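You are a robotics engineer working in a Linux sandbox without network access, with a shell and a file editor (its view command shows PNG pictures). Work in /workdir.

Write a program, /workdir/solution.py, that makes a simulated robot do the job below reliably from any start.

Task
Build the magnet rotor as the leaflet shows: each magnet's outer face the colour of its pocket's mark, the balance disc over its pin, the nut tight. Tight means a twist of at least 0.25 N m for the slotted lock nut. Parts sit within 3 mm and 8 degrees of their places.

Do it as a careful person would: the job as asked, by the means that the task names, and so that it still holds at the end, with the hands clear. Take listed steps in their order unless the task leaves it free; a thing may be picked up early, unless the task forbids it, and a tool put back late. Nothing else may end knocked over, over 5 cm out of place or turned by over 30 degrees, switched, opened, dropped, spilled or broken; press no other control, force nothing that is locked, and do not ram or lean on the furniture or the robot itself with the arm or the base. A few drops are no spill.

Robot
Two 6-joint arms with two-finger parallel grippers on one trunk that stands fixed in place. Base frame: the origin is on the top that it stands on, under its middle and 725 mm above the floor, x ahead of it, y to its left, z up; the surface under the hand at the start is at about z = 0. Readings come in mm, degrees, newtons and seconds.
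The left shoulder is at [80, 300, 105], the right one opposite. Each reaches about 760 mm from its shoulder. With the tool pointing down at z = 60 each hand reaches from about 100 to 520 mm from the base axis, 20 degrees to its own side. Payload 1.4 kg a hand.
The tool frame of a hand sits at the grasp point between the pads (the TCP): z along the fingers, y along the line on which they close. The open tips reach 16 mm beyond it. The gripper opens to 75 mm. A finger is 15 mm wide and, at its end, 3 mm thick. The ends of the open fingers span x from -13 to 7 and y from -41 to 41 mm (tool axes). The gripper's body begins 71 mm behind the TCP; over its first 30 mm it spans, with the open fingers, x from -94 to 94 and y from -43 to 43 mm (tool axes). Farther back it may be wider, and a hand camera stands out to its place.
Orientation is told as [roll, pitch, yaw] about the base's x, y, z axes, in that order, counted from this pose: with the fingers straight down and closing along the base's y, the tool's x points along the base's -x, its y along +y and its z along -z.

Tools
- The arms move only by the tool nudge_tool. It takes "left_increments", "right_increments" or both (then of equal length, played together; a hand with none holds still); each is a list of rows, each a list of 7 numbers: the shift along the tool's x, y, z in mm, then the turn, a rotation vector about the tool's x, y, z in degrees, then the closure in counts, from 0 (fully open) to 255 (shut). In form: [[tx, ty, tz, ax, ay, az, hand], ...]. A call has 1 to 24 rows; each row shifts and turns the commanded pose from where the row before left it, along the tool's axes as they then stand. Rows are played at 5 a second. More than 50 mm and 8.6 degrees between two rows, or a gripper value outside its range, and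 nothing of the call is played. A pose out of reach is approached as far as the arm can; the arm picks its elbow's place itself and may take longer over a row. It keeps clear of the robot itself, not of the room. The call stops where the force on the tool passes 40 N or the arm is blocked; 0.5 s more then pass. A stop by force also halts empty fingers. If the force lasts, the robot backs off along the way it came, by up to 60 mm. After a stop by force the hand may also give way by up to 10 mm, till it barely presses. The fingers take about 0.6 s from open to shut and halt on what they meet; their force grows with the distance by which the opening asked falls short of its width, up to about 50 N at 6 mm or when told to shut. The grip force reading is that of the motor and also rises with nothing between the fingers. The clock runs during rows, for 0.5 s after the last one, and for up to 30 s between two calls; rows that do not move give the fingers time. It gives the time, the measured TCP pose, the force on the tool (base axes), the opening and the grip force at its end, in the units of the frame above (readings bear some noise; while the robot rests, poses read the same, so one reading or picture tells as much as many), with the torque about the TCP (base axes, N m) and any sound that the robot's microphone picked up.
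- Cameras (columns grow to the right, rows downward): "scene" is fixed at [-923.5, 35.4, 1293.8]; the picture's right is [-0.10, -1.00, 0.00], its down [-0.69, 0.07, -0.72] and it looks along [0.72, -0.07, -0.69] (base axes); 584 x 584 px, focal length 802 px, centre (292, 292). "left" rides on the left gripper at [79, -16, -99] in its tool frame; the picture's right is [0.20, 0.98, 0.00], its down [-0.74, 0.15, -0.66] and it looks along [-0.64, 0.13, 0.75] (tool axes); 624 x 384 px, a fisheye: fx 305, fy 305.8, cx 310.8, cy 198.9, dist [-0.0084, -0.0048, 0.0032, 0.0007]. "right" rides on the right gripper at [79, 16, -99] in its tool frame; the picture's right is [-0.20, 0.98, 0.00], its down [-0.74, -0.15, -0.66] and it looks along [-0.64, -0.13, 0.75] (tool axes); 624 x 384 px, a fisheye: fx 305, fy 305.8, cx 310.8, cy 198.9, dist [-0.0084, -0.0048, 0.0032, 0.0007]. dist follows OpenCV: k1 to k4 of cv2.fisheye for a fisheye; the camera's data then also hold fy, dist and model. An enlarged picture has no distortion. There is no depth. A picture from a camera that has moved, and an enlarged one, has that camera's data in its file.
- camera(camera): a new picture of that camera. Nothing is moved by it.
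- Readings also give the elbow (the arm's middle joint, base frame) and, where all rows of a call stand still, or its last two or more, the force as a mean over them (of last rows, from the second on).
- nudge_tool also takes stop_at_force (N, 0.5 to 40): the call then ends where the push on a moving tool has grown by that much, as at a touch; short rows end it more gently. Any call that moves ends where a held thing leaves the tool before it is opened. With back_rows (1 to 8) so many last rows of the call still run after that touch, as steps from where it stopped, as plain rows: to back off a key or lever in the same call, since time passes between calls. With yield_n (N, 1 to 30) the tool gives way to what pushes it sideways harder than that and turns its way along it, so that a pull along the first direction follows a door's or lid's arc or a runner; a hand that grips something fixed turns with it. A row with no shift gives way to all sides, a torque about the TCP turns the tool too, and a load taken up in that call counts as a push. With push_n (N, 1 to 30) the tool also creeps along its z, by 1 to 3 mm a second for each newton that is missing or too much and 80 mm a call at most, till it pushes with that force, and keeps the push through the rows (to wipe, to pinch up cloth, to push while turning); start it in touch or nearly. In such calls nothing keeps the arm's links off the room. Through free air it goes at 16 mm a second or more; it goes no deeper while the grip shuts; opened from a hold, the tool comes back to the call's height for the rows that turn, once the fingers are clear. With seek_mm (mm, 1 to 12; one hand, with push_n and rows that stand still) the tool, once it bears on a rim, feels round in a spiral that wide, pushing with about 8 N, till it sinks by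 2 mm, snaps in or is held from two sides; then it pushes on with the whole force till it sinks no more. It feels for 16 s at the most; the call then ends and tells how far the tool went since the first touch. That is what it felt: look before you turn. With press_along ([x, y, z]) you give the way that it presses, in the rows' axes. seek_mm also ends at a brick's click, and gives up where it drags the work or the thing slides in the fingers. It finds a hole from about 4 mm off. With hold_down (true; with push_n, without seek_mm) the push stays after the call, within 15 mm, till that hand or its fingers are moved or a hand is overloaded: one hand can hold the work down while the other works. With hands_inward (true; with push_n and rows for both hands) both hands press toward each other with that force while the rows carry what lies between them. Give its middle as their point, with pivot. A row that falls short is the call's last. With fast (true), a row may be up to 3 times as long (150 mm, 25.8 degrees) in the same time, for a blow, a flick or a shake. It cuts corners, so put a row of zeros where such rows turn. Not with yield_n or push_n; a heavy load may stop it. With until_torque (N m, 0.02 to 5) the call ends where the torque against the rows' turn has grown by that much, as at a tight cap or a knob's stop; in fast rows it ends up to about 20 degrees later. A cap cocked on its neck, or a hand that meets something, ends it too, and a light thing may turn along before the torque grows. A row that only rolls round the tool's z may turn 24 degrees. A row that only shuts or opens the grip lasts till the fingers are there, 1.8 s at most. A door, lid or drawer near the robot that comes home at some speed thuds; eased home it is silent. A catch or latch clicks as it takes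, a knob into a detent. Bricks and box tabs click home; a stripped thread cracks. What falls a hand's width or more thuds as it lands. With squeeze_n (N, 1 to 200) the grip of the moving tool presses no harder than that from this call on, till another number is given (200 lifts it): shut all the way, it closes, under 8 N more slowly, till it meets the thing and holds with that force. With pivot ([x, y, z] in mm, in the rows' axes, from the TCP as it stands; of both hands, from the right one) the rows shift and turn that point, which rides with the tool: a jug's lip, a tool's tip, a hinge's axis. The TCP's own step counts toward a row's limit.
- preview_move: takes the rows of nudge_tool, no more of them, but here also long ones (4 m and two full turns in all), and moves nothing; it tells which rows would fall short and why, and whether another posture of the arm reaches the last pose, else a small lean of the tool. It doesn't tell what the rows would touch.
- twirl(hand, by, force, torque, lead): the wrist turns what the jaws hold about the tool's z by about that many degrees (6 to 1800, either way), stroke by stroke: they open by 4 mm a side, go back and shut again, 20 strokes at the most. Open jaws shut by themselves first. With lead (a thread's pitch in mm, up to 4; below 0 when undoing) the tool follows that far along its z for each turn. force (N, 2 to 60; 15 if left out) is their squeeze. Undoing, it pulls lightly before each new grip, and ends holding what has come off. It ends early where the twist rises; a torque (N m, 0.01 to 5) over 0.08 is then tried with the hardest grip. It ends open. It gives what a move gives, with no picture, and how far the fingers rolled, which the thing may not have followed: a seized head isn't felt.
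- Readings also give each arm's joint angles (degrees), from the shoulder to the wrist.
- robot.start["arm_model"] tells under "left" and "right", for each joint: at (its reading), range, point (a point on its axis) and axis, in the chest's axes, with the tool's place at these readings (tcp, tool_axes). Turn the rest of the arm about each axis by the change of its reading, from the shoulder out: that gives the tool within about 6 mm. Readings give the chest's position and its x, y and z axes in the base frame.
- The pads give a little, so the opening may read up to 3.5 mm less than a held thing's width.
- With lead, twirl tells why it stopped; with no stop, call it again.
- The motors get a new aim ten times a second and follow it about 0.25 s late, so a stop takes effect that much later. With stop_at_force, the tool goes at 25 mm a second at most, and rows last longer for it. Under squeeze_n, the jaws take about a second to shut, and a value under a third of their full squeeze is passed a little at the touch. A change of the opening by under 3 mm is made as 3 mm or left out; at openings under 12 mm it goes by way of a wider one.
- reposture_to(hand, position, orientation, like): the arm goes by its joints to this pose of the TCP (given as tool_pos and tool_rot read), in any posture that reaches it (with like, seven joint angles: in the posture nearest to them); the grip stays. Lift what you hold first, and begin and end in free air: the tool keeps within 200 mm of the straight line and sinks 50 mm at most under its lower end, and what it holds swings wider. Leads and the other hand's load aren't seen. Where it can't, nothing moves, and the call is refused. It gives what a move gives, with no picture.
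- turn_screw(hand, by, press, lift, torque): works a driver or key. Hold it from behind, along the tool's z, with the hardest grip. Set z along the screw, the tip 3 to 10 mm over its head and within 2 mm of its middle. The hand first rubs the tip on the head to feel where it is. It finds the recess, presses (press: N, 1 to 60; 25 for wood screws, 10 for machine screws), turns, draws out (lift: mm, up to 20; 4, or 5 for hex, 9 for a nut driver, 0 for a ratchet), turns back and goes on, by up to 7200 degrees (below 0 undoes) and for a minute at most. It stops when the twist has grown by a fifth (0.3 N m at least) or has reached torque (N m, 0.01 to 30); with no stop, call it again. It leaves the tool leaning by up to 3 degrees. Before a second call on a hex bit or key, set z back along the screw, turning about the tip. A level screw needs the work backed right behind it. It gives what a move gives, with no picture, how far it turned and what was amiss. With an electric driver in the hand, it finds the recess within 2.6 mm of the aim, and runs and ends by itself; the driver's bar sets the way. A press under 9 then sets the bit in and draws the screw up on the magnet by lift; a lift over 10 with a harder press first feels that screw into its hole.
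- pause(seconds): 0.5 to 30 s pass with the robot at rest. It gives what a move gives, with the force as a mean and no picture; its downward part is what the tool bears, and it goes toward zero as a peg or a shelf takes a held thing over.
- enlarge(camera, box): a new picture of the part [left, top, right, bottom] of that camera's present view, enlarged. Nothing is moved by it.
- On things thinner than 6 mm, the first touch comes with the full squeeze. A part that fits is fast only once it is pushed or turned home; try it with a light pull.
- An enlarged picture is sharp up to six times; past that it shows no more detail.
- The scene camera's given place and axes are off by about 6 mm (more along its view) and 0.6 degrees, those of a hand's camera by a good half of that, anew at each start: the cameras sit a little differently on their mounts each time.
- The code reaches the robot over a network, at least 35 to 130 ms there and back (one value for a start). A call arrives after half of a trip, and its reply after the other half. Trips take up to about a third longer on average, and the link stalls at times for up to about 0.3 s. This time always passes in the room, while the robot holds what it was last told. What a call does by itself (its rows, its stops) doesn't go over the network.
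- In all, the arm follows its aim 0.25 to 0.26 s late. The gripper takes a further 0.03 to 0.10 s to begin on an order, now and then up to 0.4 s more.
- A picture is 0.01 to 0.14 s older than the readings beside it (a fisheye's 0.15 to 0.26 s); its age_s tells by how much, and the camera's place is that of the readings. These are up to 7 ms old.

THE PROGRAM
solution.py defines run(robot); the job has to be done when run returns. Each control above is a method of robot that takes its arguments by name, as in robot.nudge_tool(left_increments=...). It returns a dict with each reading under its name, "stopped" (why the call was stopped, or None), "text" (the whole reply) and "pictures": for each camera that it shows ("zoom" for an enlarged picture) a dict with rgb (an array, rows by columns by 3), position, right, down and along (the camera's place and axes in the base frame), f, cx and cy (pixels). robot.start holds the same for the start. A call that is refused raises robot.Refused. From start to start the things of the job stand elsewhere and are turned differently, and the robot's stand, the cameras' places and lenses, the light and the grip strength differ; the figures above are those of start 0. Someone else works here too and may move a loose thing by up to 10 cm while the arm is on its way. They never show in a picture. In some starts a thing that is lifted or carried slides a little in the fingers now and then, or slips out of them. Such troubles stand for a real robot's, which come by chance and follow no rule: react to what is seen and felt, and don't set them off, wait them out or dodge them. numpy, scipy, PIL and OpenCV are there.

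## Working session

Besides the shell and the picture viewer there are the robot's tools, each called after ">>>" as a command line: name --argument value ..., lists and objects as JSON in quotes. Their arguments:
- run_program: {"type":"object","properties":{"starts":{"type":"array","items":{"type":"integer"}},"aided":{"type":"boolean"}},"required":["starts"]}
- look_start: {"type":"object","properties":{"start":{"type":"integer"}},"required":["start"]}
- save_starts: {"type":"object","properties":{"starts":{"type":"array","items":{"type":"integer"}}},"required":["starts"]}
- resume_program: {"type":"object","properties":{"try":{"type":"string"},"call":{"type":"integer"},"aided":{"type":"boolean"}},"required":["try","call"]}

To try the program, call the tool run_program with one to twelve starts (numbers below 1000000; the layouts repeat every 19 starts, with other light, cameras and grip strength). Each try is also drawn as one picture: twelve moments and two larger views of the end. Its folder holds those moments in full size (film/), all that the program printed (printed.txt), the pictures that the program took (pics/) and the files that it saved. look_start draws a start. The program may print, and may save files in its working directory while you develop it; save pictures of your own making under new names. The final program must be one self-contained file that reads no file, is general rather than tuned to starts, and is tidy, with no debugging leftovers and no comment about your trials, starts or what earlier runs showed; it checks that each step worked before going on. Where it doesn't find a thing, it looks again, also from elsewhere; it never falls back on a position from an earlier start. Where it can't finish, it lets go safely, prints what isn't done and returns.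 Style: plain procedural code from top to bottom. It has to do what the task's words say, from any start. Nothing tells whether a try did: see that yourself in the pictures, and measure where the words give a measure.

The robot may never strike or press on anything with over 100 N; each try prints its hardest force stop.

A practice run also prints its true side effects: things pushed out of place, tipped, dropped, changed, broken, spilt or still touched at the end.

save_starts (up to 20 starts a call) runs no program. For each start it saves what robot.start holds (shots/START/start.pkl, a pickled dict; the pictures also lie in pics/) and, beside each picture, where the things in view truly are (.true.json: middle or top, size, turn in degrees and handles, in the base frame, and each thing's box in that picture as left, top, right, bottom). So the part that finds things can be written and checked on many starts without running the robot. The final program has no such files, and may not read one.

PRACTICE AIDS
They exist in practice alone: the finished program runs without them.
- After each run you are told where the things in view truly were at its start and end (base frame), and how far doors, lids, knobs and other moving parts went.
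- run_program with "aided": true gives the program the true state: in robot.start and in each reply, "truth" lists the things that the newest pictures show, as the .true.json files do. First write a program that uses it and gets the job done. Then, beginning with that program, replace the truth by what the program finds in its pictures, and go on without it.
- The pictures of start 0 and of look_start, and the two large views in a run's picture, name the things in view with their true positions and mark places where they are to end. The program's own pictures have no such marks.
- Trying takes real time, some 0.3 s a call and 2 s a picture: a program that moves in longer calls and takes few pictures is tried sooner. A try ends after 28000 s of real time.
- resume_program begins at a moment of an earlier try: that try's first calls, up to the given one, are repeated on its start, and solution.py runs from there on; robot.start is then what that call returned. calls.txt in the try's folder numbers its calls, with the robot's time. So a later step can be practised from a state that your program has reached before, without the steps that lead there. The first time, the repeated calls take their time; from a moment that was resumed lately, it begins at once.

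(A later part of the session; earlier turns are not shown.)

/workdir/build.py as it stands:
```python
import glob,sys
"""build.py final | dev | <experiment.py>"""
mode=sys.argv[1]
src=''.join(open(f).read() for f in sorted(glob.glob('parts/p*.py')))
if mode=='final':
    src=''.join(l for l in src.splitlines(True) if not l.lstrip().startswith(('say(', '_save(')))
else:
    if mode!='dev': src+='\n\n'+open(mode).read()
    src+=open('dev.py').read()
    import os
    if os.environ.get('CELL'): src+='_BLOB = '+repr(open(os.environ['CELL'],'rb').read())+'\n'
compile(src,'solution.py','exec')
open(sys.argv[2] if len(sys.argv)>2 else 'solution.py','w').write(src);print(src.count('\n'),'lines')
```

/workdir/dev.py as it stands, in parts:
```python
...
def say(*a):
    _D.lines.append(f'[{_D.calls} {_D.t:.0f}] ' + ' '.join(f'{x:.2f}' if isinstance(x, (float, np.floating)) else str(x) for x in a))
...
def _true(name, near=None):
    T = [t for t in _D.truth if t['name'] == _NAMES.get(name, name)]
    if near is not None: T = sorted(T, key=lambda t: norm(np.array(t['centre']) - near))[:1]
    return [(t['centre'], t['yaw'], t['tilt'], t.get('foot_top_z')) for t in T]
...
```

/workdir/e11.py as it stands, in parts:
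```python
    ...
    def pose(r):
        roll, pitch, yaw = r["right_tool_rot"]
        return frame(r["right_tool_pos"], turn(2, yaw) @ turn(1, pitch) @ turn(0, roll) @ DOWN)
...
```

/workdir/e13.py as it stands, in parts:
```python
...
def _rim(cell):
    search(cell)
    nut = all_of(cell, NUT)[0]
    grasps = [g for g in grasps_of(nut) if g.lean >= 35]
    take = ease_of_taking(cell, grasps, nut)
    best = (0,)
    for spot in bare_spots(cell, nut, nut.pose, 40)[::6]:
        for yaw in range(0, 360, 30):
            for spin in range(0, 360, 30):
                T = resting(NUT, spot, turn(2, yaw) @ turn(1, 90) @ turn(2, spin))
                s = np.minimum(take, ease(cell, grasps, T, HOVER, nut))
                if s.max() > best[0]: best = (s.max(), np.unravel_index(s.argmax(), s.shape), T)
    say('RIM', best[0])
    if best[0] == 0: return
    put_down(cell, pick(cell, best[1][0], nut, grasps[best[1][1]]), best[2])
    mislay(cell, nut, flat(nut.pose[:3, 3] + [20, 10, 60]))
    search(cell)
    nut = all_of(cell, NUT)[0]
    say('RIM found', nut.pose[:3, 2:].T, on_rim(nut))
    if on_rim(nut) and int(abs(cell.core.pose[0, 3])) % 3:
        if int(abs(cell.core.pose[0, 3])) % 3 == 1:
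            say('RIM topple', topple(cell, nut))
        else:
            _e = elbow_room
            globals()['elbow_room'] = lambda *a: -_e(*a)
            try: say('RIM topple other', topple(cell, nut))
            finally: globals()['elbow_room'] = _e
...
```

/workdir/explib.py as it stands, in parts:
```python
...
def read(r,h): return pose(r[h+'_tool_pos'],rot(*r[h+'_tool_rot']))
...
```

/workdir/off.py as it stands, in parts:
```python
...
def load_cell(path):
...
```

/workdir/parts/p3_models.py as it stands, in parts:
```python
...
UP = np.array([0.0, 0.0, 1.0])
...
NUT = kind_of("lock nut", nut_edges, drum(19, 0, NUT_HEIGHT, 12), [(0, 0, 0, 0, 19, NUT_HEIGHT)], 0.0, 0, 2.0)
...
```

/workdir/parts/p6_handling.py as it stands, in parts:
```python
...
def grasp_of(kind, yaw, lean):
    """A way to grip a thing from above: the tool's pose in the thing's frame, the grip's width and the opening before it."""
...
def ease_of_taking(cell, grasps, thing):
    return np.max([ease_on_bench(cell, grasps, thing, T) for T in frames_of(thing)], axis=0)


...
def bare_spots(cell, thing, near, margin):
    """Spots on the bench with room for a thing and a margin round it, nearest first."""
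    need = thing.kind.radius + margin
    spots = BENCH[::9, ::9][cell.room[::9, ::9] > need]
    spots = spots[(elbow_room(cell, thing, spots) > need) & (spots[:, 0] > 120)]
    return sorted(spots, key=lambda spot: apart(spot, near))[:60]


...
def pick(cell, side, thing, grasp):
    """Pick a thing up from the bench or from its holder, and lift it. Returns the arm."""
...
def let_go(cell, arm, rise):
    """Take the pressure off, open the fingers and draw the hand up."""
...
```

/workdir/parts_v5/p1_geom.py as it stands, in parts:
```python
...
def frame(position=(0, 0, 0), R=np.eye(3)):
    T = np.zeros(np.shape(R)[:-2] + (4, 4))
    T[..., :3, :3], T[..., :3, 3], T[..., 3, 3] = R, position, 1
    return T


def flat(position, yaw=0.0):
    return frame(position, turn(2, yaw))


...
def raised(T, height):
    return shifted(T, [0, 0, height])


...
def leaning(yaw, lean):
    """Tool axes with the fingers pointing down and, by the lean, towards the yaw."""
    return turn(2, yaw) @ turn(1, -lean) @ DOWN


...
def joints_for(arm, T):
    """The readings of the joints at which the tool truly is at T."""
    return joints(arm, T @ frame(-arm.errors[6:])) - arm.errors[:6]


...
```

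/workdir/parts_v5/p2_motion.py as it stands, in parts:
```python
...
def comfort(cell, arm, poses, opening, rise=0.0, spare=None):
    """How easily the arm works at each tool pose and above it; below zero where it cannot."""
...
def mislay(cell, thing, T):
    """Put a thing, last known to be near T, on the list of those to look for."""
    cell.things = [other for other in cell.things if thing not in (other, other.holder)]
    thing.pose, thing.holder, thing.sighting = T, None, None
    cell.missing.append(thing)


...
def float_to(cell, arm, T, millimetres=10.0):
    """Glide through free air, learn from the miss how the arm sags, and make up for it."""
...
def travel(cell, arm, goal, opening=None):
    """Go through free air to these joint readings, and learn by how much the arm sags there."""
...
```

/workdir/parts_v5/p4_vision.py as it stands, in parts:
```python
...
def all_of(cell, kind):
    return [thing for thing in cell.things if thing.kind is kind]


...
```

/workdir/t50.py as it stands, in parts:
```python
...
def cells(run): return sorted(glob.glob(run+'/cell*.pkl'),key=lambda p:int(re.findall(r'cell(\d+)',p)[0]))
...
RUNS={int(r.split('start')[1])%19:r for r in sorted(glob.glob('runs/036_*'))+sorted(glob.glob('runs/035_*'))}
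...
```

>>> run_program --starts '[0,1,2,4,5,8,9,15]' --aided true

```text
start 0: the program ran to its end; ended at 443 s after 226 calls; force stops 0; side effects: none; picture: runs/039_start0/film.png
truly, at the start (base frame, mm): rotor magnet middle [220.0, 29.0, 27.0], turned -63.0 degrees; rotor magnet middle [278.0, 57.0, 27.0], turned 117.0 degrees; rotor magnet middle [299.0, 14.0, 27.0], turned -63.0 degrees; rotor magnet middle [455.0, -235.0, 27.0], turned 128.0 degrees; rotor magnet middle [506.0, -196.0, 27.0], turned -52.0 degrees; rotor magnet middle [485.0, -273.0, 27.0], turned -52.0 degrees; rotor magnet middle [535.0, -234.0, 27.0], turned 128.0 degrees; balance disc middle [108.0, 112.0, 9.0], turned -24.0 degrees; slotted lock nut middle [534.0, -491.0, 7.0], turned 102.0 degrees; rotor core middle [332.0, -163.0, 84.0], turned -45.0 degrees; magnet holder middle [495.0, -234.0, 10.0], turned -52.0 degrees; leaflet middle [507.0, 100.0, 133.0], turned -37.0 degrees; magnet holder middle [260.0, 22.0, 10.0], turned -63.0 degrees
truly, at the end (base frame, mm): rotor magnet middle [220.0, 29.0, 27.0], turned -63.0 degrees; rotor magnet middle [278.0, 57.0, 27.0], turned 117.0 degrees; rotor magnet middle [242.0, -14.0, 27.0], turned -63.0 degrees; rotor magnet middle [299.0, 14.0, 27.0], turned -63.0 degrees; rotor magnet middle [455.0, -235.0, 27.0], turned 128.0 degrees; rotor magnet middle [506.0, -196.0, 27.0], turned -52.0 degrees; rotor magnet middle [485.0, -273.0, 27.0], turned -52.0 degrees; rotor magnet middle [535.0, -234.0, 27.0], turned 128.0 degrees; balance disc middle [333.0, -163.0, 108.0], turned -48.0 degrees; slotted lock nut middle [332.0, -163.0, 124.0], turned -109.0 degrees; rotor core middle [332.0, -163.0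, 84.0], turned -48.0 degrees
The rotor is built.

start 1: the program ran to its end; ended at 441 s after 236 calls; force stops 0; side effects: none; picture: runs/039_start1/film.png
truly, at the start (base frame, mm): rotor magnet middle [156.0, -82.0, 27.0], turned -56.0 degrees; rotor magnet middle [183.0, -122.0, 27.0], turned -56.0 degrees; rotor magnet middle [236.0, -86.0, 27.0], turned -56.0 degrees; rotor magnet middle [456.0, -286.0, 27.0], turned 140.0 degrees; rotor magnet middle [497.0, -236.0, 27.0], turned -40.0 degrees; rotor magnet middle [493.0, -316.0, 27.0], turned -40.0 degrees; rotor magnet middle [534.0, -267.0, 27.0], turned 140.0 degrees; balance disc middle [171.0, 77.0, 9.0], turned 135.0 degrees; magnet holder middle [495.0, -276.0, 10.0], turned -40.0 degrees; rotor core middle [332.0, -163.0, 84.0], turned -45.0 degrees; magnet holder middle [196.0, -84.0, 10.0], turned -56.0 degrees; leaflet middle [517.0, 0.0, 133.0], turned -51.0 degrees
truly, at the end (base frame, mm): rotor magnet middle [156.0, -82.0, 27.0], turned -56.0 degrees; rotor magnet middle [209.0, -46.0, 27.0], turned 124.0 degrees; rotor magnet middle [183.0, -122.0, 27.0], turned -56.0 degrees; rotor magnet middle [236.0, -86.0, 27.0], turned -56.0 degrees; rotor magnet middle [456.0, -286.0, 27.0], turned 140.0 degrees; rotor magnet middle [497.0, -236.0, 27.0], turned -40.0 degrees; rotor magnet middle [493.0, -316.0, 27.0], turned -40.0 degrees; rotor magnet middle [534.0, -267.0, 27.0], turned 140.0 degrees; balance disc middle [332.0, -162.0, 108.0], turned -49.0 degrees; slotted lock nut middle [333.0, -162.0, 124.0], turned 35.0 degrees; rotor core middle [333.0, -162.0, 84.0], turned -48.0 degrees
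Setback: the lock nut slipped out of the fingers.
The rotor is built.

start 2: the program ran to its end; ended at 407 s after 201 calls; force stops 0; side effects: none; picture: runs/039_start2/film.png
truly, at the start (base frame, mm): rotor magnet middle [218.0, -5.0, 27.0], turned -36.0 degrees; rotor magnet middle [256.0, 47.0, 27.0], turned 144.0 degrees; rotor magnet middle [257.0, -33.0, 27.0], turned -36.0 degrees; rotor magnet middle [295.0, 19.0, 27.0], turned -36.0 degrees; rotor magnet middle [413.0, -253.0, 27.0], turned 122.0 degrees; rotor magnet middle [467.0, -218.0, 27.0], turned -58.0 degrees; rotor magnet middle [439.0, -293.0, 27.0], turned -58.0 degrees; rotor magnet middle [493.0, -259.0, 27.0], turned 122.0 degrees; balance disc middle [106.0, 86.0, 9.0], turned -40.0 degrees; slotted lock nut middle [648.0, -248.0, 7.0], turned 61.0 degrees; magnet holder middle [453.0, -256.0, 10.0], turned -58.0 degrees; rotor core middle [332.0, -163.0, 84.0], turned -45.0 degrees; leaflet middle [540.0, 114.0, 133.0], turned -51.0 degrees; magnet holder middle [256.0, 7.0, 10.0], turned -36.0 degrees
truly, at the end (base frame, mm): rotor magnet middle [218.0, -5.0, 27.0], turned -36.0 degrees; rotor magnet middle [256.0, 47.0, 27.0], turned 144.0 degrees; rotor magnet middle [257.0, -33.0, 27.0], turned -36.0 degrees; rotor magnet middle [295.0, 19.0, 27.0], turned -36.0 degrees; rotor magnet middle [413.0, -253.0, 27.0], turned 122.0 degrees; rotor magnet middle [467.0, -218.0, 27.0], turned -58.0 degrees; rotor magnet middle [439.0, -293.0, 27.0], turned -58.0 degrees; rotor magnet middle [493.0, -259.0, 27.0], turned 122.0 degrees; balance disc middle [332.0, -163.0, 108.0], turned -48.0 degrees; slotted lock nut middle [332.0, -163.0, 124.0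], turned 90.0 degrees; rotor core middle [332.0, -163.0, 84.0], turned -48.0 degrees; magnet holder middle [453.0, -256.0, 10.0], turned -58.0 degrees
The rotor is built.

start 4: the program ran to its end; ended at 436 s after 221 calls; force stops 0; side effects: none; picture: runs/039_start4/film.png
truly, at the start (base frame, mm): rotor magnet middle [216.0, -32.0, 27.0], turned -49.0 degrees; rotor magnet middle [264.0, 9.0, 27.0], turned 131.0 degrees; rotor magnet middle [247.0, -69.0, 27.0], turned -49.0 degrees; rotor magnet middle [296.0, -27.0, 27.0], turned -49.0 degrees; rotor magnet middle [513.0, -283.0, 27.0], turned 171.0 degrees; rotor magnet middle [522.0, -220.0, 27.0], turned -9.0 degrees; rotor magnet middle [560.0, -290.0, 27.0], turned -9.0 degrees; rotor magnet middle [570.0, -227.0, 27.0], turned 171.0 degrees; balance disc middle [131.0, 135.0, 9.0], turned -23.0 degrees; slotted lock nut middle [471.0, -457.0, 7.0], turned -1.0 degrees; rotor core middle [368.0, -198.0, 84.0], turned -45.0 degrees; magnet holder middle [541.0, -255.0, 10.0], turned -9.0 degrees; leaflet middle [531.0, 83.0, 133.0], turned -56.0 degrees; magnet holder middle [256.0, -30.0, 10.0], turned -49.0 degrees
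truly, at the end (base frame, mm): rotor magnet middle [216.0, -32.0, 27.0], turned -49.0 degrees; rotor magnet middle [264.0, 9.0, 27.0], turned 131.0 degrees; rotor magnet middle [247.0, -69.0, 27.0], turned -49.0 degrees; rotor magnet middle [296.0, -27.0, 27.0], turned -49.0 degrees; rotor magnet middle [513.0, -283.0, 27.0], turned 171.0 degrees; rotor magnet middle [522.0, -220.0, 27.0], turned -9.0 degrees; rotor magnet middle [560.0, -290.0, 27.0], turned -9.0 degrees; rotor magnet middle [570.0, -227.0, 27.0], turned 171.0 degrees; balance disc middle [367.0, -199.0, 108.0], turned -48.0 degrees; slotted lock nut middle [367.0, -198.0, 124.0], turned 26.0 degrees; rotor core middle [367.0, -198.0, 84.0], turned -48.0 degrees
The rotor is built.

start 5: the program ran to its end; ended at 429 s after 229 calls; force stops 0; side effects: none; picture: runs/039_start5/film.png
truly, at the start (base frame, mm): rotor magnet middle [203.0, -150.0, 27.0], turned -12.0 degrees; rotor magnet middle [216.0, -87.0, 27.0], turned 168.0 degrees; rotor magnet middle [250.0, -159.0, 27.0], turned -12.0 degrees; rotor magnet middle [263.0, -97.0, 27.0], turned -12.0 degrees; rotor magnet middle [534.0, -299.0, 27.0], turned 115.0 degrees; rotor magnet middle [592.0, -272.0, 27.0], turned -65.0 degrees; rotor magnet middle [554.0, -342.0, 27.0], turned -65.0 degrees; rotor magnet middle [612.0, -315.0, 27.0], turned 115.0 degrees; balance disc middle [148.0, 63.0, 9.0], turned 82.0 degrees; slotted lock nut middle [504.0, -403.0, 7.0], turned 71.0 degrees; leaflet middle [539.0, 49.0, 133.0], turned -44.0 degrees; rotor core middle [403.0, -233.0, 84.0], turned -45.0 degrees; magnet holder middle [233.0, -123.0, 10.0], turned -12.0 degrees
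truly, at the end (base frame, mm): rotor magnet middle [203.0, -150.0, 27.0], turned -12.0 degrees; rotor magnet middle [216.0, -87.0, 27.0], turned 168.0 degrees; rotor magnet middle [250.0, -159.0, 27.0], turned -12.0 degrees; rotor magnet middle [263.0, -97.0, 27.0], turned -12.0 degrees; rotor magnet middle [534.0, -299.0, 27.0], turned 115.0 degrees; rotor magnet middle [592.0, -272.0, 27.0], turned -65.0 degrees; rotor magnet middle [554.0, -342.0, 27.0], turned -65.0 degrees; rotor magnet middle [612.0, -315.0, 27.0], turned 115.0 degrees; balance disc middle [403.0, -234.0, 108.0], turned -48.0 degrees; slotted lock nut middle [403.0, -234.0, 124.0], turned 84.0 degrees; rotor core middle [403.0, -234.0, 84.0], turned -48.0 degrees
The rotor is built.

start 8: the program ran to its end; ended at 462 s after 227 calls; force stops 0; side effects: none; picture: runs/039_start8/film.png
truly, at the start (base frame, mm): rotor magnet middle [211.0, 19.0, 27.0], turned -49.0 degrees; rotor magnet middle [259.0, 60.0, 27.0], turned 131.0 degrees; rotor magnet middle [242.0, -18.0, 27.0], turned -49.0 degrees; rotor magnet middle [290.0, 24.0, 27.0], turned -49.0 degrees; rotor magnet middle [334.0, -329.0, 27.0], turned 125.0 degrees; rotor magnet middle [387.0, -292.0, 27.0], turned -55.0 degrees; rotor magnet middle [362.0, -368.0, 27.0], turned -55.0 degrees; rotor magnet middle [414.0, -332.0, 27.0], turned 125.0 degrees; balance disc middle [185.0, 200.0, 9.0], turned 144.0 degrees; slotted lock nut middle [588.0, -296.0, 7.0], turned -164.0 degrees; magnet holder middle [374.0, -330.0, 10.0], turned -55.0 degrees; rotor core middle [332.0, -163.0, 84.0], turned -45.0 degrees; leaflet middle [531.0, 121.0, 133.0], turned -41.0 degrees; magnet holder middle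 [250.0, 21.0, 10.0], turned -49.0 degrees
truly, at the end (base frame, mm): rotor magnet middle [211.0, 19.0, 27.0], turned -49.0 degrees; rotor magnet middle [259.0, 60.0, 27.0], turned 131.0 degrees; rotor magnet middle [242.0, -18.0, 27.0], turned -49.0 degrees; rotor magnet middle [290.0, 24.0, 27.0], turned -49.0 degrees; rotor magnet middle [334.0, -329.0, 27.0], turned 125.0 degrees; rotor magnet middle [387.0, -292.0, 27.0], turned -55.0 degrees; rotor magnet middle [362.0, -368.0, 27.0], turned -55.0 degrees; rotor magnet middle [414.0, -332.0, 27.0], turned 125.0 degrees; balance disc middle [332.0, -163.0, 108.0], turned -49.0 degrees; slotted lock nut middle [332.0, -163.0, 124.0], turned -138.0 degrees; magnet holder middle [374.0, -330.0, 10.0], turned -55.0 degrees; rotor core middle [332.0, -163.0, 84.0], turned -48.0 degrees
The rotor is built.

start 9: the program ran to its end; ended at 446 s after 230 calls; force stops 0; side effects: none; picture: runs/039_start9/film.png
truly, at the start (base frame, mm): rotor magnet middle [195.0, -69.0, 27.0], turned -39.0 degrees; rotor magnet middle [235.0, -20.0, 27.0], turned 141.0 degrees; rotor magnet middle [232.0, -100.0, 27.0], turned -39.0 degrees; rotor magnet middle [272.0, -50.0, 27.0], turned -39.0 degrees; rotor magnet middle [498.0, -167.0, 27.0], turned 112.0 degrees; rotor magnet middle [557.0, -143.0, 27.0], turned -68.0 degrees; rotor magnet middle [516.0, -212.0, 27.0], turned -68.0 degrees; rotor magnet middle [575.0, -188.0, 27.0], turned 112.0 degrees; balance disc middle [153.0, 69.0, 9.0], turned 61.0 degrees; slotted lock nut middle [519.0, -348.0, 7.0], turned 119.0 degrees; rotor core middle [332.0, -163.0, 84.0], turned -45.0 degrees; magnet holder middle [537.0, -178.0, 10.0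], turned -68.0 degrees; magnet holder middle [234.0, -60.0, 10.0], turned -39.0 degrees; leaflet middle [607.0, 70.0, 133.0], turned -46.0 degrees
truly, at the end (base frame, mm): rotor magnet middle [195.0, -69.0, 27.0], turned -39.0 degrees; rotor magnet middle [235.0, -20.0, 27.0], turned 141.0 degrees; rotor magnet middle [232.0, -100.0, 27.0], turned -39.0 degrees; rotor magnet middle [272.0, -50.0, 27.0], turned -39.0 degrees; rotor magnet middle [498.0, -167.0, 27.0], turned 112.0 degrees; rotor magnet middle [557.0, -143.0, 27.0], turned -68.0 degrees; rotor magnet middle [516.0, -212.0, 27.0], turned -68.0 degrees; rotor magnet middle [575.0, -188.0, 27.0], turned 112.0 degrees; balance disc middle [332.0, -163.0, 108.0], turned -47.0 degrees; slotted lock nut middle [332.0, -163.0, 124.0], turned -92.0 degrees; rotor core middle [332.0, -163.0, 84.0], turned -48.0 degrees
Setback: the balance disc slipped out of the fingers.
Setback: the fingers did not close on the lock nut.
Setback: the lock nut is not where it was.
The rotor is built.

start 15: the program ran to its end; ended at 417 s after 219 calls; force stops 0; side effects: none; picture: runs/039_start15/film.png
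truly, at the start (base frame, mm): rotor magnet middle [96.0, -86.0, 27.0], turned -31.0 degrees; rotor magnet middle [129.0, -31.0, 27.0], turned 149.0 degrees; rotor magnet middle [137.0, -111.0, 27.0], turned -31.0 degrees; rotor magnet middle [170.0, -56.0, 27.0], turned -31.0 degrees; rotor magnet middle [346.0, -328.0, 27.0], turned 163.0 degrees; rotor magnet middle [364.0, -267.0, 27.0], turned -17.0 degrees; rotor magnet middle [392.0, -342.0, 27.0], turned -17.0 degrees; rotor magnet middle [410.0, -281.0, 27.0], turned 163.0 degrees; balance disc middle [194.0, 165.0, 9.0], turned -107.0 degrees; slotted lock nut middle [523.0, -240.0, 7.0], turned -39.0 degrees; magnet holder middle [378.0, -305.0, 10.0], turned -17.0 degrees; rotor core middle [297.0, -127.0, 84.0], turned -45.0 degrees; leaflet middle [539.0, 87.0, 133.0], turned -43.0 degrees; magnet holder middle [133.0, -71.0, 10.0], turned -31.0 degrees
truly, at the end (base frame, mm): rotor magnet middle [96.0, -86.0, 27.0], turned -31.0 degrees; rotor magnet middle [129.0, -31.0, 27.0], turned 149.0 degrees; rotor magnet middle [137.0, -111.0, 27.0], turned -31.0 degrees; rotor magnet middle [170.0, -56.0, 27.0], turned -31.0 degrees; rotor magnet middle [346.0, -328.0, 27.0], turned 163.0 degrees; rotor magnet middle [364.0, -267.0, 27.0], turned -17.0 degrees; rotor magnet middle [392.0, -342.0, 27.0], turned -17.0 degrees; rotor magnet middle [410.0, -281.0, 27.0], turned 163.0 degrees; balance disc middle [297.0, -128.0, 108.0], turned -49.0 degrees; slotted lock nut middle [297.0, -127.0, 124.0], turned -11.0 degrees; magnet holder middle [378.0, -305.0, 10.0], turned -17.0 degrees; rotor core middle [297.0, -127.0, 84.0], turned -48.0 degrees
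The rotor is built.
```

```bash
cd /workdir && for d in runs/039_*; do echo "== $d"; grep -E "RIM|rake|hooked|dragged|SETBACK|pick lock|put down|nut down|!!" $d/dev.txt | cut -c1-190; done
```

```text
== runs/039_start0
[78 136] RIM 0
[78 136] pick lock nut right [ 532.  -505.2    0. ] tilt 15.00 lean -15 [[ 0.  -0.3 -1. ]
[97 176] nut down [ -0.2  -0.1  23.8  -0.1   0.1 120.3] [([332.0, -163.0, 130.0], -91.0, 0, [123.0, 136.0])]
== runs/039_start1
[94 152] RIM 0
[94 152] pick lock nut right [ 537.7 -438.     0. ] tilt 15.00 lean 15 [[ 0.3  0.  -1. ]
[103 173] !! nudge_tool stopped in row 8 (right hand): the held thing left the tool; the commanded pose is now the measured one ['stopped in row 8 (right hand): the held thing left the tool;
[103 173] SETBACK the lock nut slipped out of the fingers
[107 178] pick lock nut right [ 530.1 -445.3    0. ] tilt 15.00 lean 15 [[ 0.2 -0.1 -1. ]
[129 212] nut down [ 0.4 -0.5 23.5 -0.3 -0.3  0. ] [([332.0, -163.0, 130.0], 54.0, 0, [123.0, 136.0])]
== runs/039_start15
[78 135] RIM 0
[78 135] pick lock nut right [ 530.3 -243.5    0. ] tilt 15.00 lean 15 [[ 0.3  0.  -1. ]
[98 169] nut down [ 0.9 -0.5 23.5 -0.1 -0.1 -0.5] [([297.0, -127.0, 130.0], 5.0, 0, [123.0, 136.0])]
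== runs/039_start2
[81 136] RIM 0
[81 136] pick lock nut right [ 644.6 -266.7    0. ] tilt 35.00 lean 35 [[ 0.6  0.  -0.8]
[102 173] nut down [ 0.7  0.6 23.3 -0.1 -0.1  0.2] [([332.0, -163.0, 130.0], 108.0, 0, [123.0, 136.0])]
== runs/039_start4
[77 139] RIM 0
[77 139] pick lock nut right [ 482.5 -456.8    0. ] tilt 15.00 lean 15 [[ 0.3  0.  -1. ]
[99 177] nut down [-0.4 -0.4 24.1 -0.2 -0.3 -0.1] [([368.0, -198.0, 130.0], 45.0, 0, [123.0, 136.0])]
== runs/039_start5
[81 138] RIM 0
[81 138] pick lock nut right [ 511.9 -402.9    0. ] tilt 15.00 lean 15 [[ 0.1 -0.2 -1. ]
[100 171] nut down [-0.2 -1.2 23.1  0.   0.2  0.1] [([403.0, -233.0, 130.0], 117.0, 0, [123.0, 136.0])]
== runs/039_start8
[96 171] RIM 0
[96 171] pick lock nut right [ 585.9 -300.5    0. ] tilt 25.00 lean 25 [[ 0.4  0.  -0.9]
[118 210] nut down [ 0.4  0.6 23.1 -0.1  0.   0. ] [([332.0, -163.0, 130.0], -120.0, 0, [123.0, 136.0])]
== runs/039_start9
[59 105] !! nudge_tool stopped in row 8 (right hand): the held thing left the tool; the commanded pose is now the measured one ['stopped in row 8 (right hand): the held thing left the tool; 
[59 105] SETBACK the balance disc slipped out of the fingers
[98 162] RIM 0
[98 162] pick lock nut right [ 508.7 -364.6    0. ] tilt 10.00 lean 10 [[ 0.2  0.  -1. ]
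[107 181] SETBACK the fingers did not close on the lock nut
[108 184] pick lock nut right [ 505.4 -366.9    0. ] tilt 10.00 lean 10 [[ 0.1  0.1 -1. ]
[111 187] SETBACK the lock nut is not where it was
[117 198] pick lock nut right [ 432.3 -318.5    0. ] tilt 10.00 lean 10 [[-0.1 -0.2 -1. ]
[134 227] nut down [ -0.3  -0.8  23.4   0.1   0.3 120. ] [([332.0, -163.0, 130.0], -76.0, 0, [123.0, 136.0])]
```

```bash
cd /workdir && python - <<'E'
s=open('e13.py').read()
a=s.index('    grasps = [g for');b=s.index("    mislay(cell, nut, flat(")
s=s[:a]+'''    grasps = [grasp_of(NUT, yaw, lean) for yaw in range(0, 360, 10) for lean in (-35, -30, -25, -20, -15)]
    take = ease_of_taking(cell, grasps, nut)
    take = (take > 0) * -np.array([g.lean for g in grasps]) + take / 10
    say('RIM take', take.max())
    if take.max() == 0: return
    side, i = np.unravel_index(take.argmax(), take.shape)
    arm, g, best = cell.arms[side], grasps[i], (999,)
    for spot in bare_spots(cell, nut, nut.pose, 45)[::2]:
        for yaw in range(0, 360, 15):
            for z in range(18, 60, 3):
                T = frame(spot + z * UP, leaning(yaw, 84 + g.lean))
                if z < best[0] and comfort(cell, arm, T[None], 52, 40, nut)[0] > 2: best = (z, T)
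    say('RIM', best[0], g.lean)
    if best[0] == 999: return
    pick(cell, side, nut, g)
    travel(cell, arm, joints_for(arm, raised(best[1], 35)))
    float_to(cell, arm, best[1], 5)
    let_go(cell, arm, 45)
    say('RIM placed', _true('lock nut'))
'''+s[b:]
open('e13.py','w').write(s)
E
python build.py e13.py; cat > t66.py <<'E'
from t50 import *
for k in sorted(RUNS):
    cell=load_cell(cells(RUNS[k])[1]);nut=all_of(cell,NUT)[0]
    grasps = [grasp_of(NUT, yaw, lean) for yaw in range(0, 360, 10) for lean in (-35, -30, -25, -20, -15)]
    take = ease_of_taking(cell, grasps, nut)
    take = (take > 0) * -np.array([g.lean for g in grasps]) + take / 10
    if take.max()==0: print(k,'no take');continue
    side, i = np.unravel_index(take.argmax(), take.shape)
    arm, g, best = cell.arms[side], grasps[i], (999,)
    Ts=np.array([frame(spot + z * UP, leaning(yaw, 84 + g.lean)) for spot in bare_spots(cell, nut, nut.pose, 45)[::2] for yaw in range(0, 360, 15) for z in range(18, 60, 3)])
    c=comfort(cell,arm,Ts,52,40,nut)>2
    print(k,g.lean,Ts[c][:,2,3].min() if c.any() else None,int(abs(cell.core.pose[0, 3])) % 3)
E
python t66.py
```

```text
2300 lines
0 -30 27.0 1
1 -30 27.0 2
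2 no take
3 -30 27.0 0
4 -30 27.0 2
5 -30 27.0 0
6 -30 27.0 1
7 no take
8 -30 27.0 1
9 -30 27.0 2
10 -30 27.0 1
11 -20 48.0 0
12 no take
13 -30 27.0 0
14 -30 27.0 2
15 -30 27.0 1
16 -30 27.0 2
17 -30 27.0 0
18 -30 27.0 0
```

>>> run_program --starts '[0,1,4,5,8,14]' --aided true

```text
start 0: the program ran to its end; ended at 486 s after 249 calls; force stops 0; side effects: none; picture: runs/040_start0/film.png
truly, at the start (base frame, mm): rotor magnet middle [220.0, 29.0, 27.0], turned -63.0 degrees; rotor magnet middle [278.0, 57.0, 27.0], turned 117.0 degrees; rotor magnet middle [299.0, 14.0, 27.0], turned -63.0 degrees; rotor magnet middle [455.0, -235.0, 27.0], turned 128.0 degrees; rotor magnet middle [506.0, -196.0, 27.0], turned -52.0 degrees; rotor magnet middle [485.0, -273.0, 27.0], turned -52.0 degrees; rotor magnet middle [535.0, -234.0, 27.0], turned 128.0 degrees; balance disc middle [108.0, 112.0, 9.0], turned -24.0 degrees; slotted lock nut middle [534.0, -491.0, 7.0], turned 102.0 degrees; rotor core middle [332.0, -163.0, 84.0], turned -45.0 degrees; magnet holder middle [495.0, -234.0, 10.0], turned -52.0 degrees; leaflet middle [507.0, 100.0, 133.0], turned -37.0 degrees; magnet holder middle [260.0, 22.0, 10.0], turned -63.0 degrees
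truly, at the end (base frame, mm): rotor magnet middle [220.0, 29.0, 27.0], turned -63.0 degrees; rotor magnet middle [278.0, 57.0, 27.0], turned 117.0 degrees; rotor magnet middle [242.0, -14.0, 27.0], turned -63.0 degrees; rotor magnet middle [299.0, 14.0, 27.0], turned -63.0 degrees; rotor magnet middle [455.0, -235.0, 27.0], turned 128.0 degrees; rotor magnet middle [506.0, -196.0, 27.0], turned -52.0 degrees; rotor magnet middle [485.0, -273.0, 27.0], turned -52.0 degrees; rotor magnet middle [535.0, -234.0, 27.0], turned 128.0 degrees; balance disc middle [332.0, -163.0, 108.0], turned -48.0 degrees; slotted lock nut middle [332.0, -163.0, 124.0], turned 36.0 degrees; rotor core middle [332.0, -163.0, 84.0], turned -48.0 degrees
The rotor is built.

start 1: the program ran to its end; ended at 460 s after 232 calls; force stops 0; side effects: none; picture: runs/040_start1/film.png
truly, at the start (base frame, mm): rotor magnet middle [156.0, -82.0, 27.0], turned -56.0 degrees; rotor magnet middle [183.0, -122.0, 27.0], turned -56.0 degrees; rotor magnet middle [236.0, -86.0, 27.0], turned -56.0 degrees; rotor magnet middle [456.0, -286.0, 27.0], turned 140.0 degrees; rotor magnet middle [497.0, -236.0, 27.0], turned -40.0 degrees; rotor magnet middle [493.0, -316.0, 27.0], turned -40.0 degrees; rotor magnet middle [534.0, -267.0, 27.0], turned 140.0 degrees; balance disc middle [171.0, 77.0, 9.0], turned 135.0 degrees; magnet holder middle [495.0, -276.0, 10.0], turned -40.0 degrees; rotor core middle [332.0, -163.0, 84.0], turned -45.0 degrees; magnet holder middle [196.0, -84.0, 10.0], turned -56.0 degrees; leaflet middle [517.0, 0.0, 133.0], turned -51.0 degrees
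truly, at the end (base frame, mm): rotor magnet middle [156.0, -82.0, 27.0], turned -56.0 degrees; rotor magnet middle [209.0, -46.0, 27.0], turned 124.0 degrees; rotor magnet middle [183.0, -122.0, 27.0], turned -56.0 degrees; rotor magnet middle [236.0, -86.0, 27.0], turned -56.0 degrees; rotor magnet middle [456.0, -286.0, 27.0], turned 140.0 degrees; rotor magnet middle [497.0, -236.0, 27.0], turned -40.0 degrees; rotor magnet middle [493.0, -316.0, 27.0], turned -40.0 degrees; rotor magnet middle [534.0, -267.0, 27.0], turned 140.0 degrees; balance disc middle [332.0, -163.0, 108.0], turned -49.0 degrees; slotted lock nut middle [332.0, -163.0, 124.0], turned 170.0 degrees; rotor core middle [332.0, -163.0, 84.0], turned -48.0 degrees
The rotor is built.

start 4: the program ran to its end; ended at 2854 s after 2077 calls; force stops 0; side effects: pm nut on the floor; picture: runs/040_start4/film.png
truly, at the start (base frame, mm): rotor magnet middle [216.0, -32.0, 27.0], turned -49.0 degrees; rotor magnet middle [264.0, 9.0, 27.0], turned 131.0 degrees; rotor magnet middle [247.0, -69.0, 27.0], turned -49.0 degrees; rotor magnet middle [296.0, -27.0, 27.0], turned -49.0 degrees; rotor magnet middle [513.0, -283.0, 27.0], turned 171.0 degrees; rotor magnet middle [522.0, -220.0, 27.0], turned -9.0 degrees; rotor magnet middle [560.0, -290.0, 27.0], turned -9.0 degrees; rotor magnet middle [570.0, -227.0, 27.0], turned 171.0 degrees; balance disc middle [131.0, 135.0, 9.0], turned -23.0 degrees; slotted lock nut middle [471.0, -457.0, 7.0], turned -1.0 degrees; rotor core middle [368.0, -198.0, 84.0], turned -45.0 degrees; magnet holder middle [541.0, -255.0, 10.0], turned -9.0 degrees; leaflet middle [531.0, 83.0, 133.0], turned -56.0 degrees; magnet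 holder middle [256.0, -30.0, 10.0], turned -49.0 degrees
truly, at the end (base frame, mm): rotor magnet middle [216.0, -32.0, 27.0], turned -49.0 degrees; rotor magnet middle [264.0, 9.0, 27.0], turned 131.0 degrees; rotor magnet middle [247.0, -69.0, 27.0], turned -49.0 degrees; rotor magnet middle [296.0, -27.0, 27.0], turned -49.0 degrees; rotor magnet middle [513.0, -283.0, 27.0], turned 171.0 degrees; rotor magnet middle [522.0, -220.0, 27.0], turned -9.0 degrees; rotor magnet middle [560.0, -290.0, 27.0], turned -9.0 degrees; rotor magnet middle [570.0, -227.0, 27.0], turned 171.0 degrees; balance disc middle [368.0, -198.0, 108.0], turned -45.0 degrees; rotor core middle [368.0, -198.0, 84.0], turned -45.0 degrees
Setback: the lock nut slipped out of the fingers.
Setback: the lock nut is not to be found.
Setback: the lock nut is not to be found.
Setback: the lock nut is not to be found.
Setback: the lock nut is not to be found.
Setback: the lock nut is not to be found.
Setback: the lock nut is not to be found.
Setback: the lock nut is not to be found.
Setback: the lock nut is not to be found.
Setback: the lock nut is not to be found.
Not done: the lock nut.

start 5: the program ran to its end; ended at 5177 s after 2372 calls; force stops 0; side effects: none; picture: runs/040_start5/film.png
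truly, at the start (base frame, mm): rotor magnet middle [203.0, -150.0, 27.0], turned -12.0 degrees; rotor magnet middle [216.0, -87.0, 27.0], turned 168.0 degrees; rotor magnet middle [250.0, -159.0, 27.0], turned -12.0 degrees; rotor magnet middle [263.0, -97.0, 27.0], turned -12.0 degrees; rotor magnet middle [534.0, -299.0, 27.0], turned 115.0 degrees; rotor magnet middle [592.0, -272.0, 27.0], turned -65.0 degrees; rotor magnet middle [554.0, -342.0, 27.0], turned -65.0 degrees; rotor magnet middle [612.0, -315.0, 27.0], turned 115.0 degrees; balance disc middle [148.0, 63.0, 9.0], turned 82.0 degrees; slotted lock nut middle [504.0, -403.0, 7.0], turned 71.0 degrees; leaflet middle [539.0, 49.0, 133.0], turned -44.0 degrees; rotor core middle [403.0, -233.0, 84.0], turned -45.0 degrees; magnet holder middle [233.0, -123.0, 10.0], turned -12.0 degrees
truly, at the end (base frame, mm): rotor magnet middle [203.0, -150.0, 27.0], turned -12.0 degrees; rotor magnet middle [216.0, -87.0, 27.0], turned 168.0 degrees; rotor magnet middle [250.0, -159.0, 27.0], turned -12.0 degrees; rotor magnet middle [263.0, -97.0, 27.0], turned -12.0 degrees; rotor magnet middle [534.0, -299.0, 27.0], turned 115.0 degrees; rotor magnet middle [592.0, -272.0, 27.0], turned -65.0 degrees; rotor magnet middle [554.0, -342.0, 27.0], turned -65.0 degrees; rotor magnet middle [612.0, -315.0, 27.0], turned 115.0 degrees; balance disc middle [403.0, -233.0, 108.0], turned -47.0 degrees; slotted lock nut middle [404.0, -233.0, 124.0], turned 31.0 degrees; rotor core middle [403.0, -233.0, 84.0], turned -46.0 degrees
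Setback: the nut does not come tight.
Setback: the nut does not come tight.
Setback: the nut does not come tight.
Setback: the nut does not come tight.
Setback: the nut does not come tight.
Setback: the nut does not come tight.
Setback: the nut does not come tight.
Setback: the nut does not come tight.
Setback: the nut does not come tight.
Setback: the nut does not come tight.
Not done: the lock nut.

start 8: the program ran to its end; ended at 5179 s after 2243 calls; force stops 0; side effects: none; picture: runs/040_start8/film.png
truly, at the start (base frame, mm): rotor magnet middle [211.0, 19.0, 27.0], turned -49.0 degrees; rotor magnet middle [259.0, 60.0, 27.0], turned 131.0 degrees; rotor magnet middle [242.0, -18.0, 27.0], turned -49.0 degrees; rotor magnet middle [290.0, 24.0, 27.0], turned -49.0 degrees; rotor magnet middle [334.0, -329.0, 27.0], turned 125.0 degrees; rotor magnet middle [387.0, -292.0, 27.0], turned -55.0 degrees; rotor magnet middle [362.0, -368.0, 27.0], turned -55.0 degrees; rotor magnet middle [414.0, -332.0, 27.0], turned 125.0 degrees; balance disc middle [185.0, 200.0, 9.0], turned 144.0 degrees; slotted lock nut middle [588.0, -296.0, 7.0], turned -164.0 degrees; magnet holder middle [374.0, -330.0, 10.0], turned -55.0 degrees; rotor core middle [332.0, -163.0, 84.0], turned -45.0 degrees; leaflet middle [531.0, 121.0, 133.0], turned -41.0 degrees; magnet holder middle [250.0, 21.0, 10.0], turned -49.0 degrees
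truly, at the end (base frame, mm): rotor magnet middle [211.0, 19.0, 27.0], turned -49.0 degrees; rotor magnet middle [259.0, 60.0, 27.0], turned 131.0 degrees; rotor magnet middle [242.0, -18.0, 27.0], turned -49.0 degrees; rotor magnet middle [290.0, 24.0, 27.0], turned -49.0 degrees; rotor magnet middle [334.0, -329.0, 27.0], turned 125.0 degrees; rotor magnet middle [387.0, -292.0, 27.0], turned -55.0 degrees; rotor magnet middle [362.0, -368.0, 27.0], turned -55.0 degrees; rotor magnet middle [414.0, -332.0, 27.0], turned 125.0 degrees; balance disc middle [332.0, -163.0, 108.0], turned -46.0 degrees; slotted lock nut middle [333.0, -163.0, 124.0], turned -98.0 degrees; magnet holder middle [374.0, -330.0, 10.0], turned -55.0 degrees; rotor core middle [332.0, -163.0, 84.0], turned -46.0 degrees
Setback: the nut does not come tight.
Setback: the nut does not come tight.
Setback: the nut does not come tight.
Setback: the nut does not come tight.
Setback: the nut does not come tight.
Setback: the nut does not come tight.
Setback: the nut does not come tight.
Setback: the nut does not come tight.
Setback: the nut does not come tight.
Setback: the nut does not come tight.
Not done: the lock nut.

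start 14: the program ran to its end; ended at 540 s after 294 calls; force stops 0; side effects: none; picture: runs/040_start14/film.png
truly, at the start (base frame, mm): rotor magnet middle [351.0, 408.0, 27.0], turned -133.0 degrees; rotor magnet middle [398.0, 365.0, 27.0], turned 47.0 degrees; rotor magnet middle [318.0, 373.0, 27.0], turned -133.0 degrees; rotor magnet middle [365.0, 330.0, 27.0], turned -133.0 degrees; rotor magnet middle [228.0, 38.0, 27.0], turned 39.0 degrees; rotor magnet middle [268.0, -12.0, 27.0], turned -141.0 degrees; rotor magnet middle [191.0, 8.0, 27.0], turned -141.0 degrees; rotor magnet middle [231.0, -42.0, 27.0], turned 39.0 degrees; balance disc middle [543.0, 480.0, 9.0], turned 62.0 degrees; slotted lock nut middle [79.0, -121.0, 7.0], turned 120.0 degrees; magnet holder middle [358.0, 369.0, 10.0], turned -133.0 degrees; rotor core middle [332.0, 163.0, 84.0], turned -135.0 degrees; oil seal middle [224.0, -371.0, 8.0], turned -21.0 degrees; oil seal middle [280.0, -427.0, 8.0], turned 62.0 degrees; magnet holder middle [229.0, -2.0, 10.0], turned -141.0 degrees; leaflet middle [586.0, 12.0, 133.0], turned -116.0 degrees
truly, at the end (base frame, mm): rotor magnet middle [351.0, 408.0, 27.0], turned -133.0 degrees; rotor magnet middle [398.0, 365.0, 27.0], turned 47.0 degrees; rotor magnet middle [318.0, 373.0, 27.0], turned -133.0 degrees; rotor magnet middle [365.0, 330.0, 27.0], turned -133.0 degrees; rotor magnet middle [228.0, 38.0, 27.0], turned 39.0 degrees; rotor magnet middle [268.0, -12.0, 27.0], turned -141.0 degrees; rotor magnet middle [191.0, 8.0, 27.0], turned -141.0 degrees; rotor magnet middle [231.0, -42.0, 27.0], turned 39.0 degrees; balance disc middle [332.0, 163.0, 108.0], turned -137.0 degrees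; slotted lock nut middle [332.0, 163.0, 124.0], turned 79.0 degrees; rotor bench stock tray middle [198.0, -453.0, 23.0], turned -135.0 degrees; oil seal middle [170.0, -425.0, 8.0], turned 145.0 degrees; oil seal middle [226.0, -480.0, 8.0], turned -132.0 degrees; oil seal middle [224.0, -371.0, 8.0], turned -21.0 degrees; oil seal middle [280.0, -427.0, 8.0], turned 62.0 degrees; oil seal middle [116.0, -478.0, 8.0], turned -49.0 degrees
The rotor is built.
```

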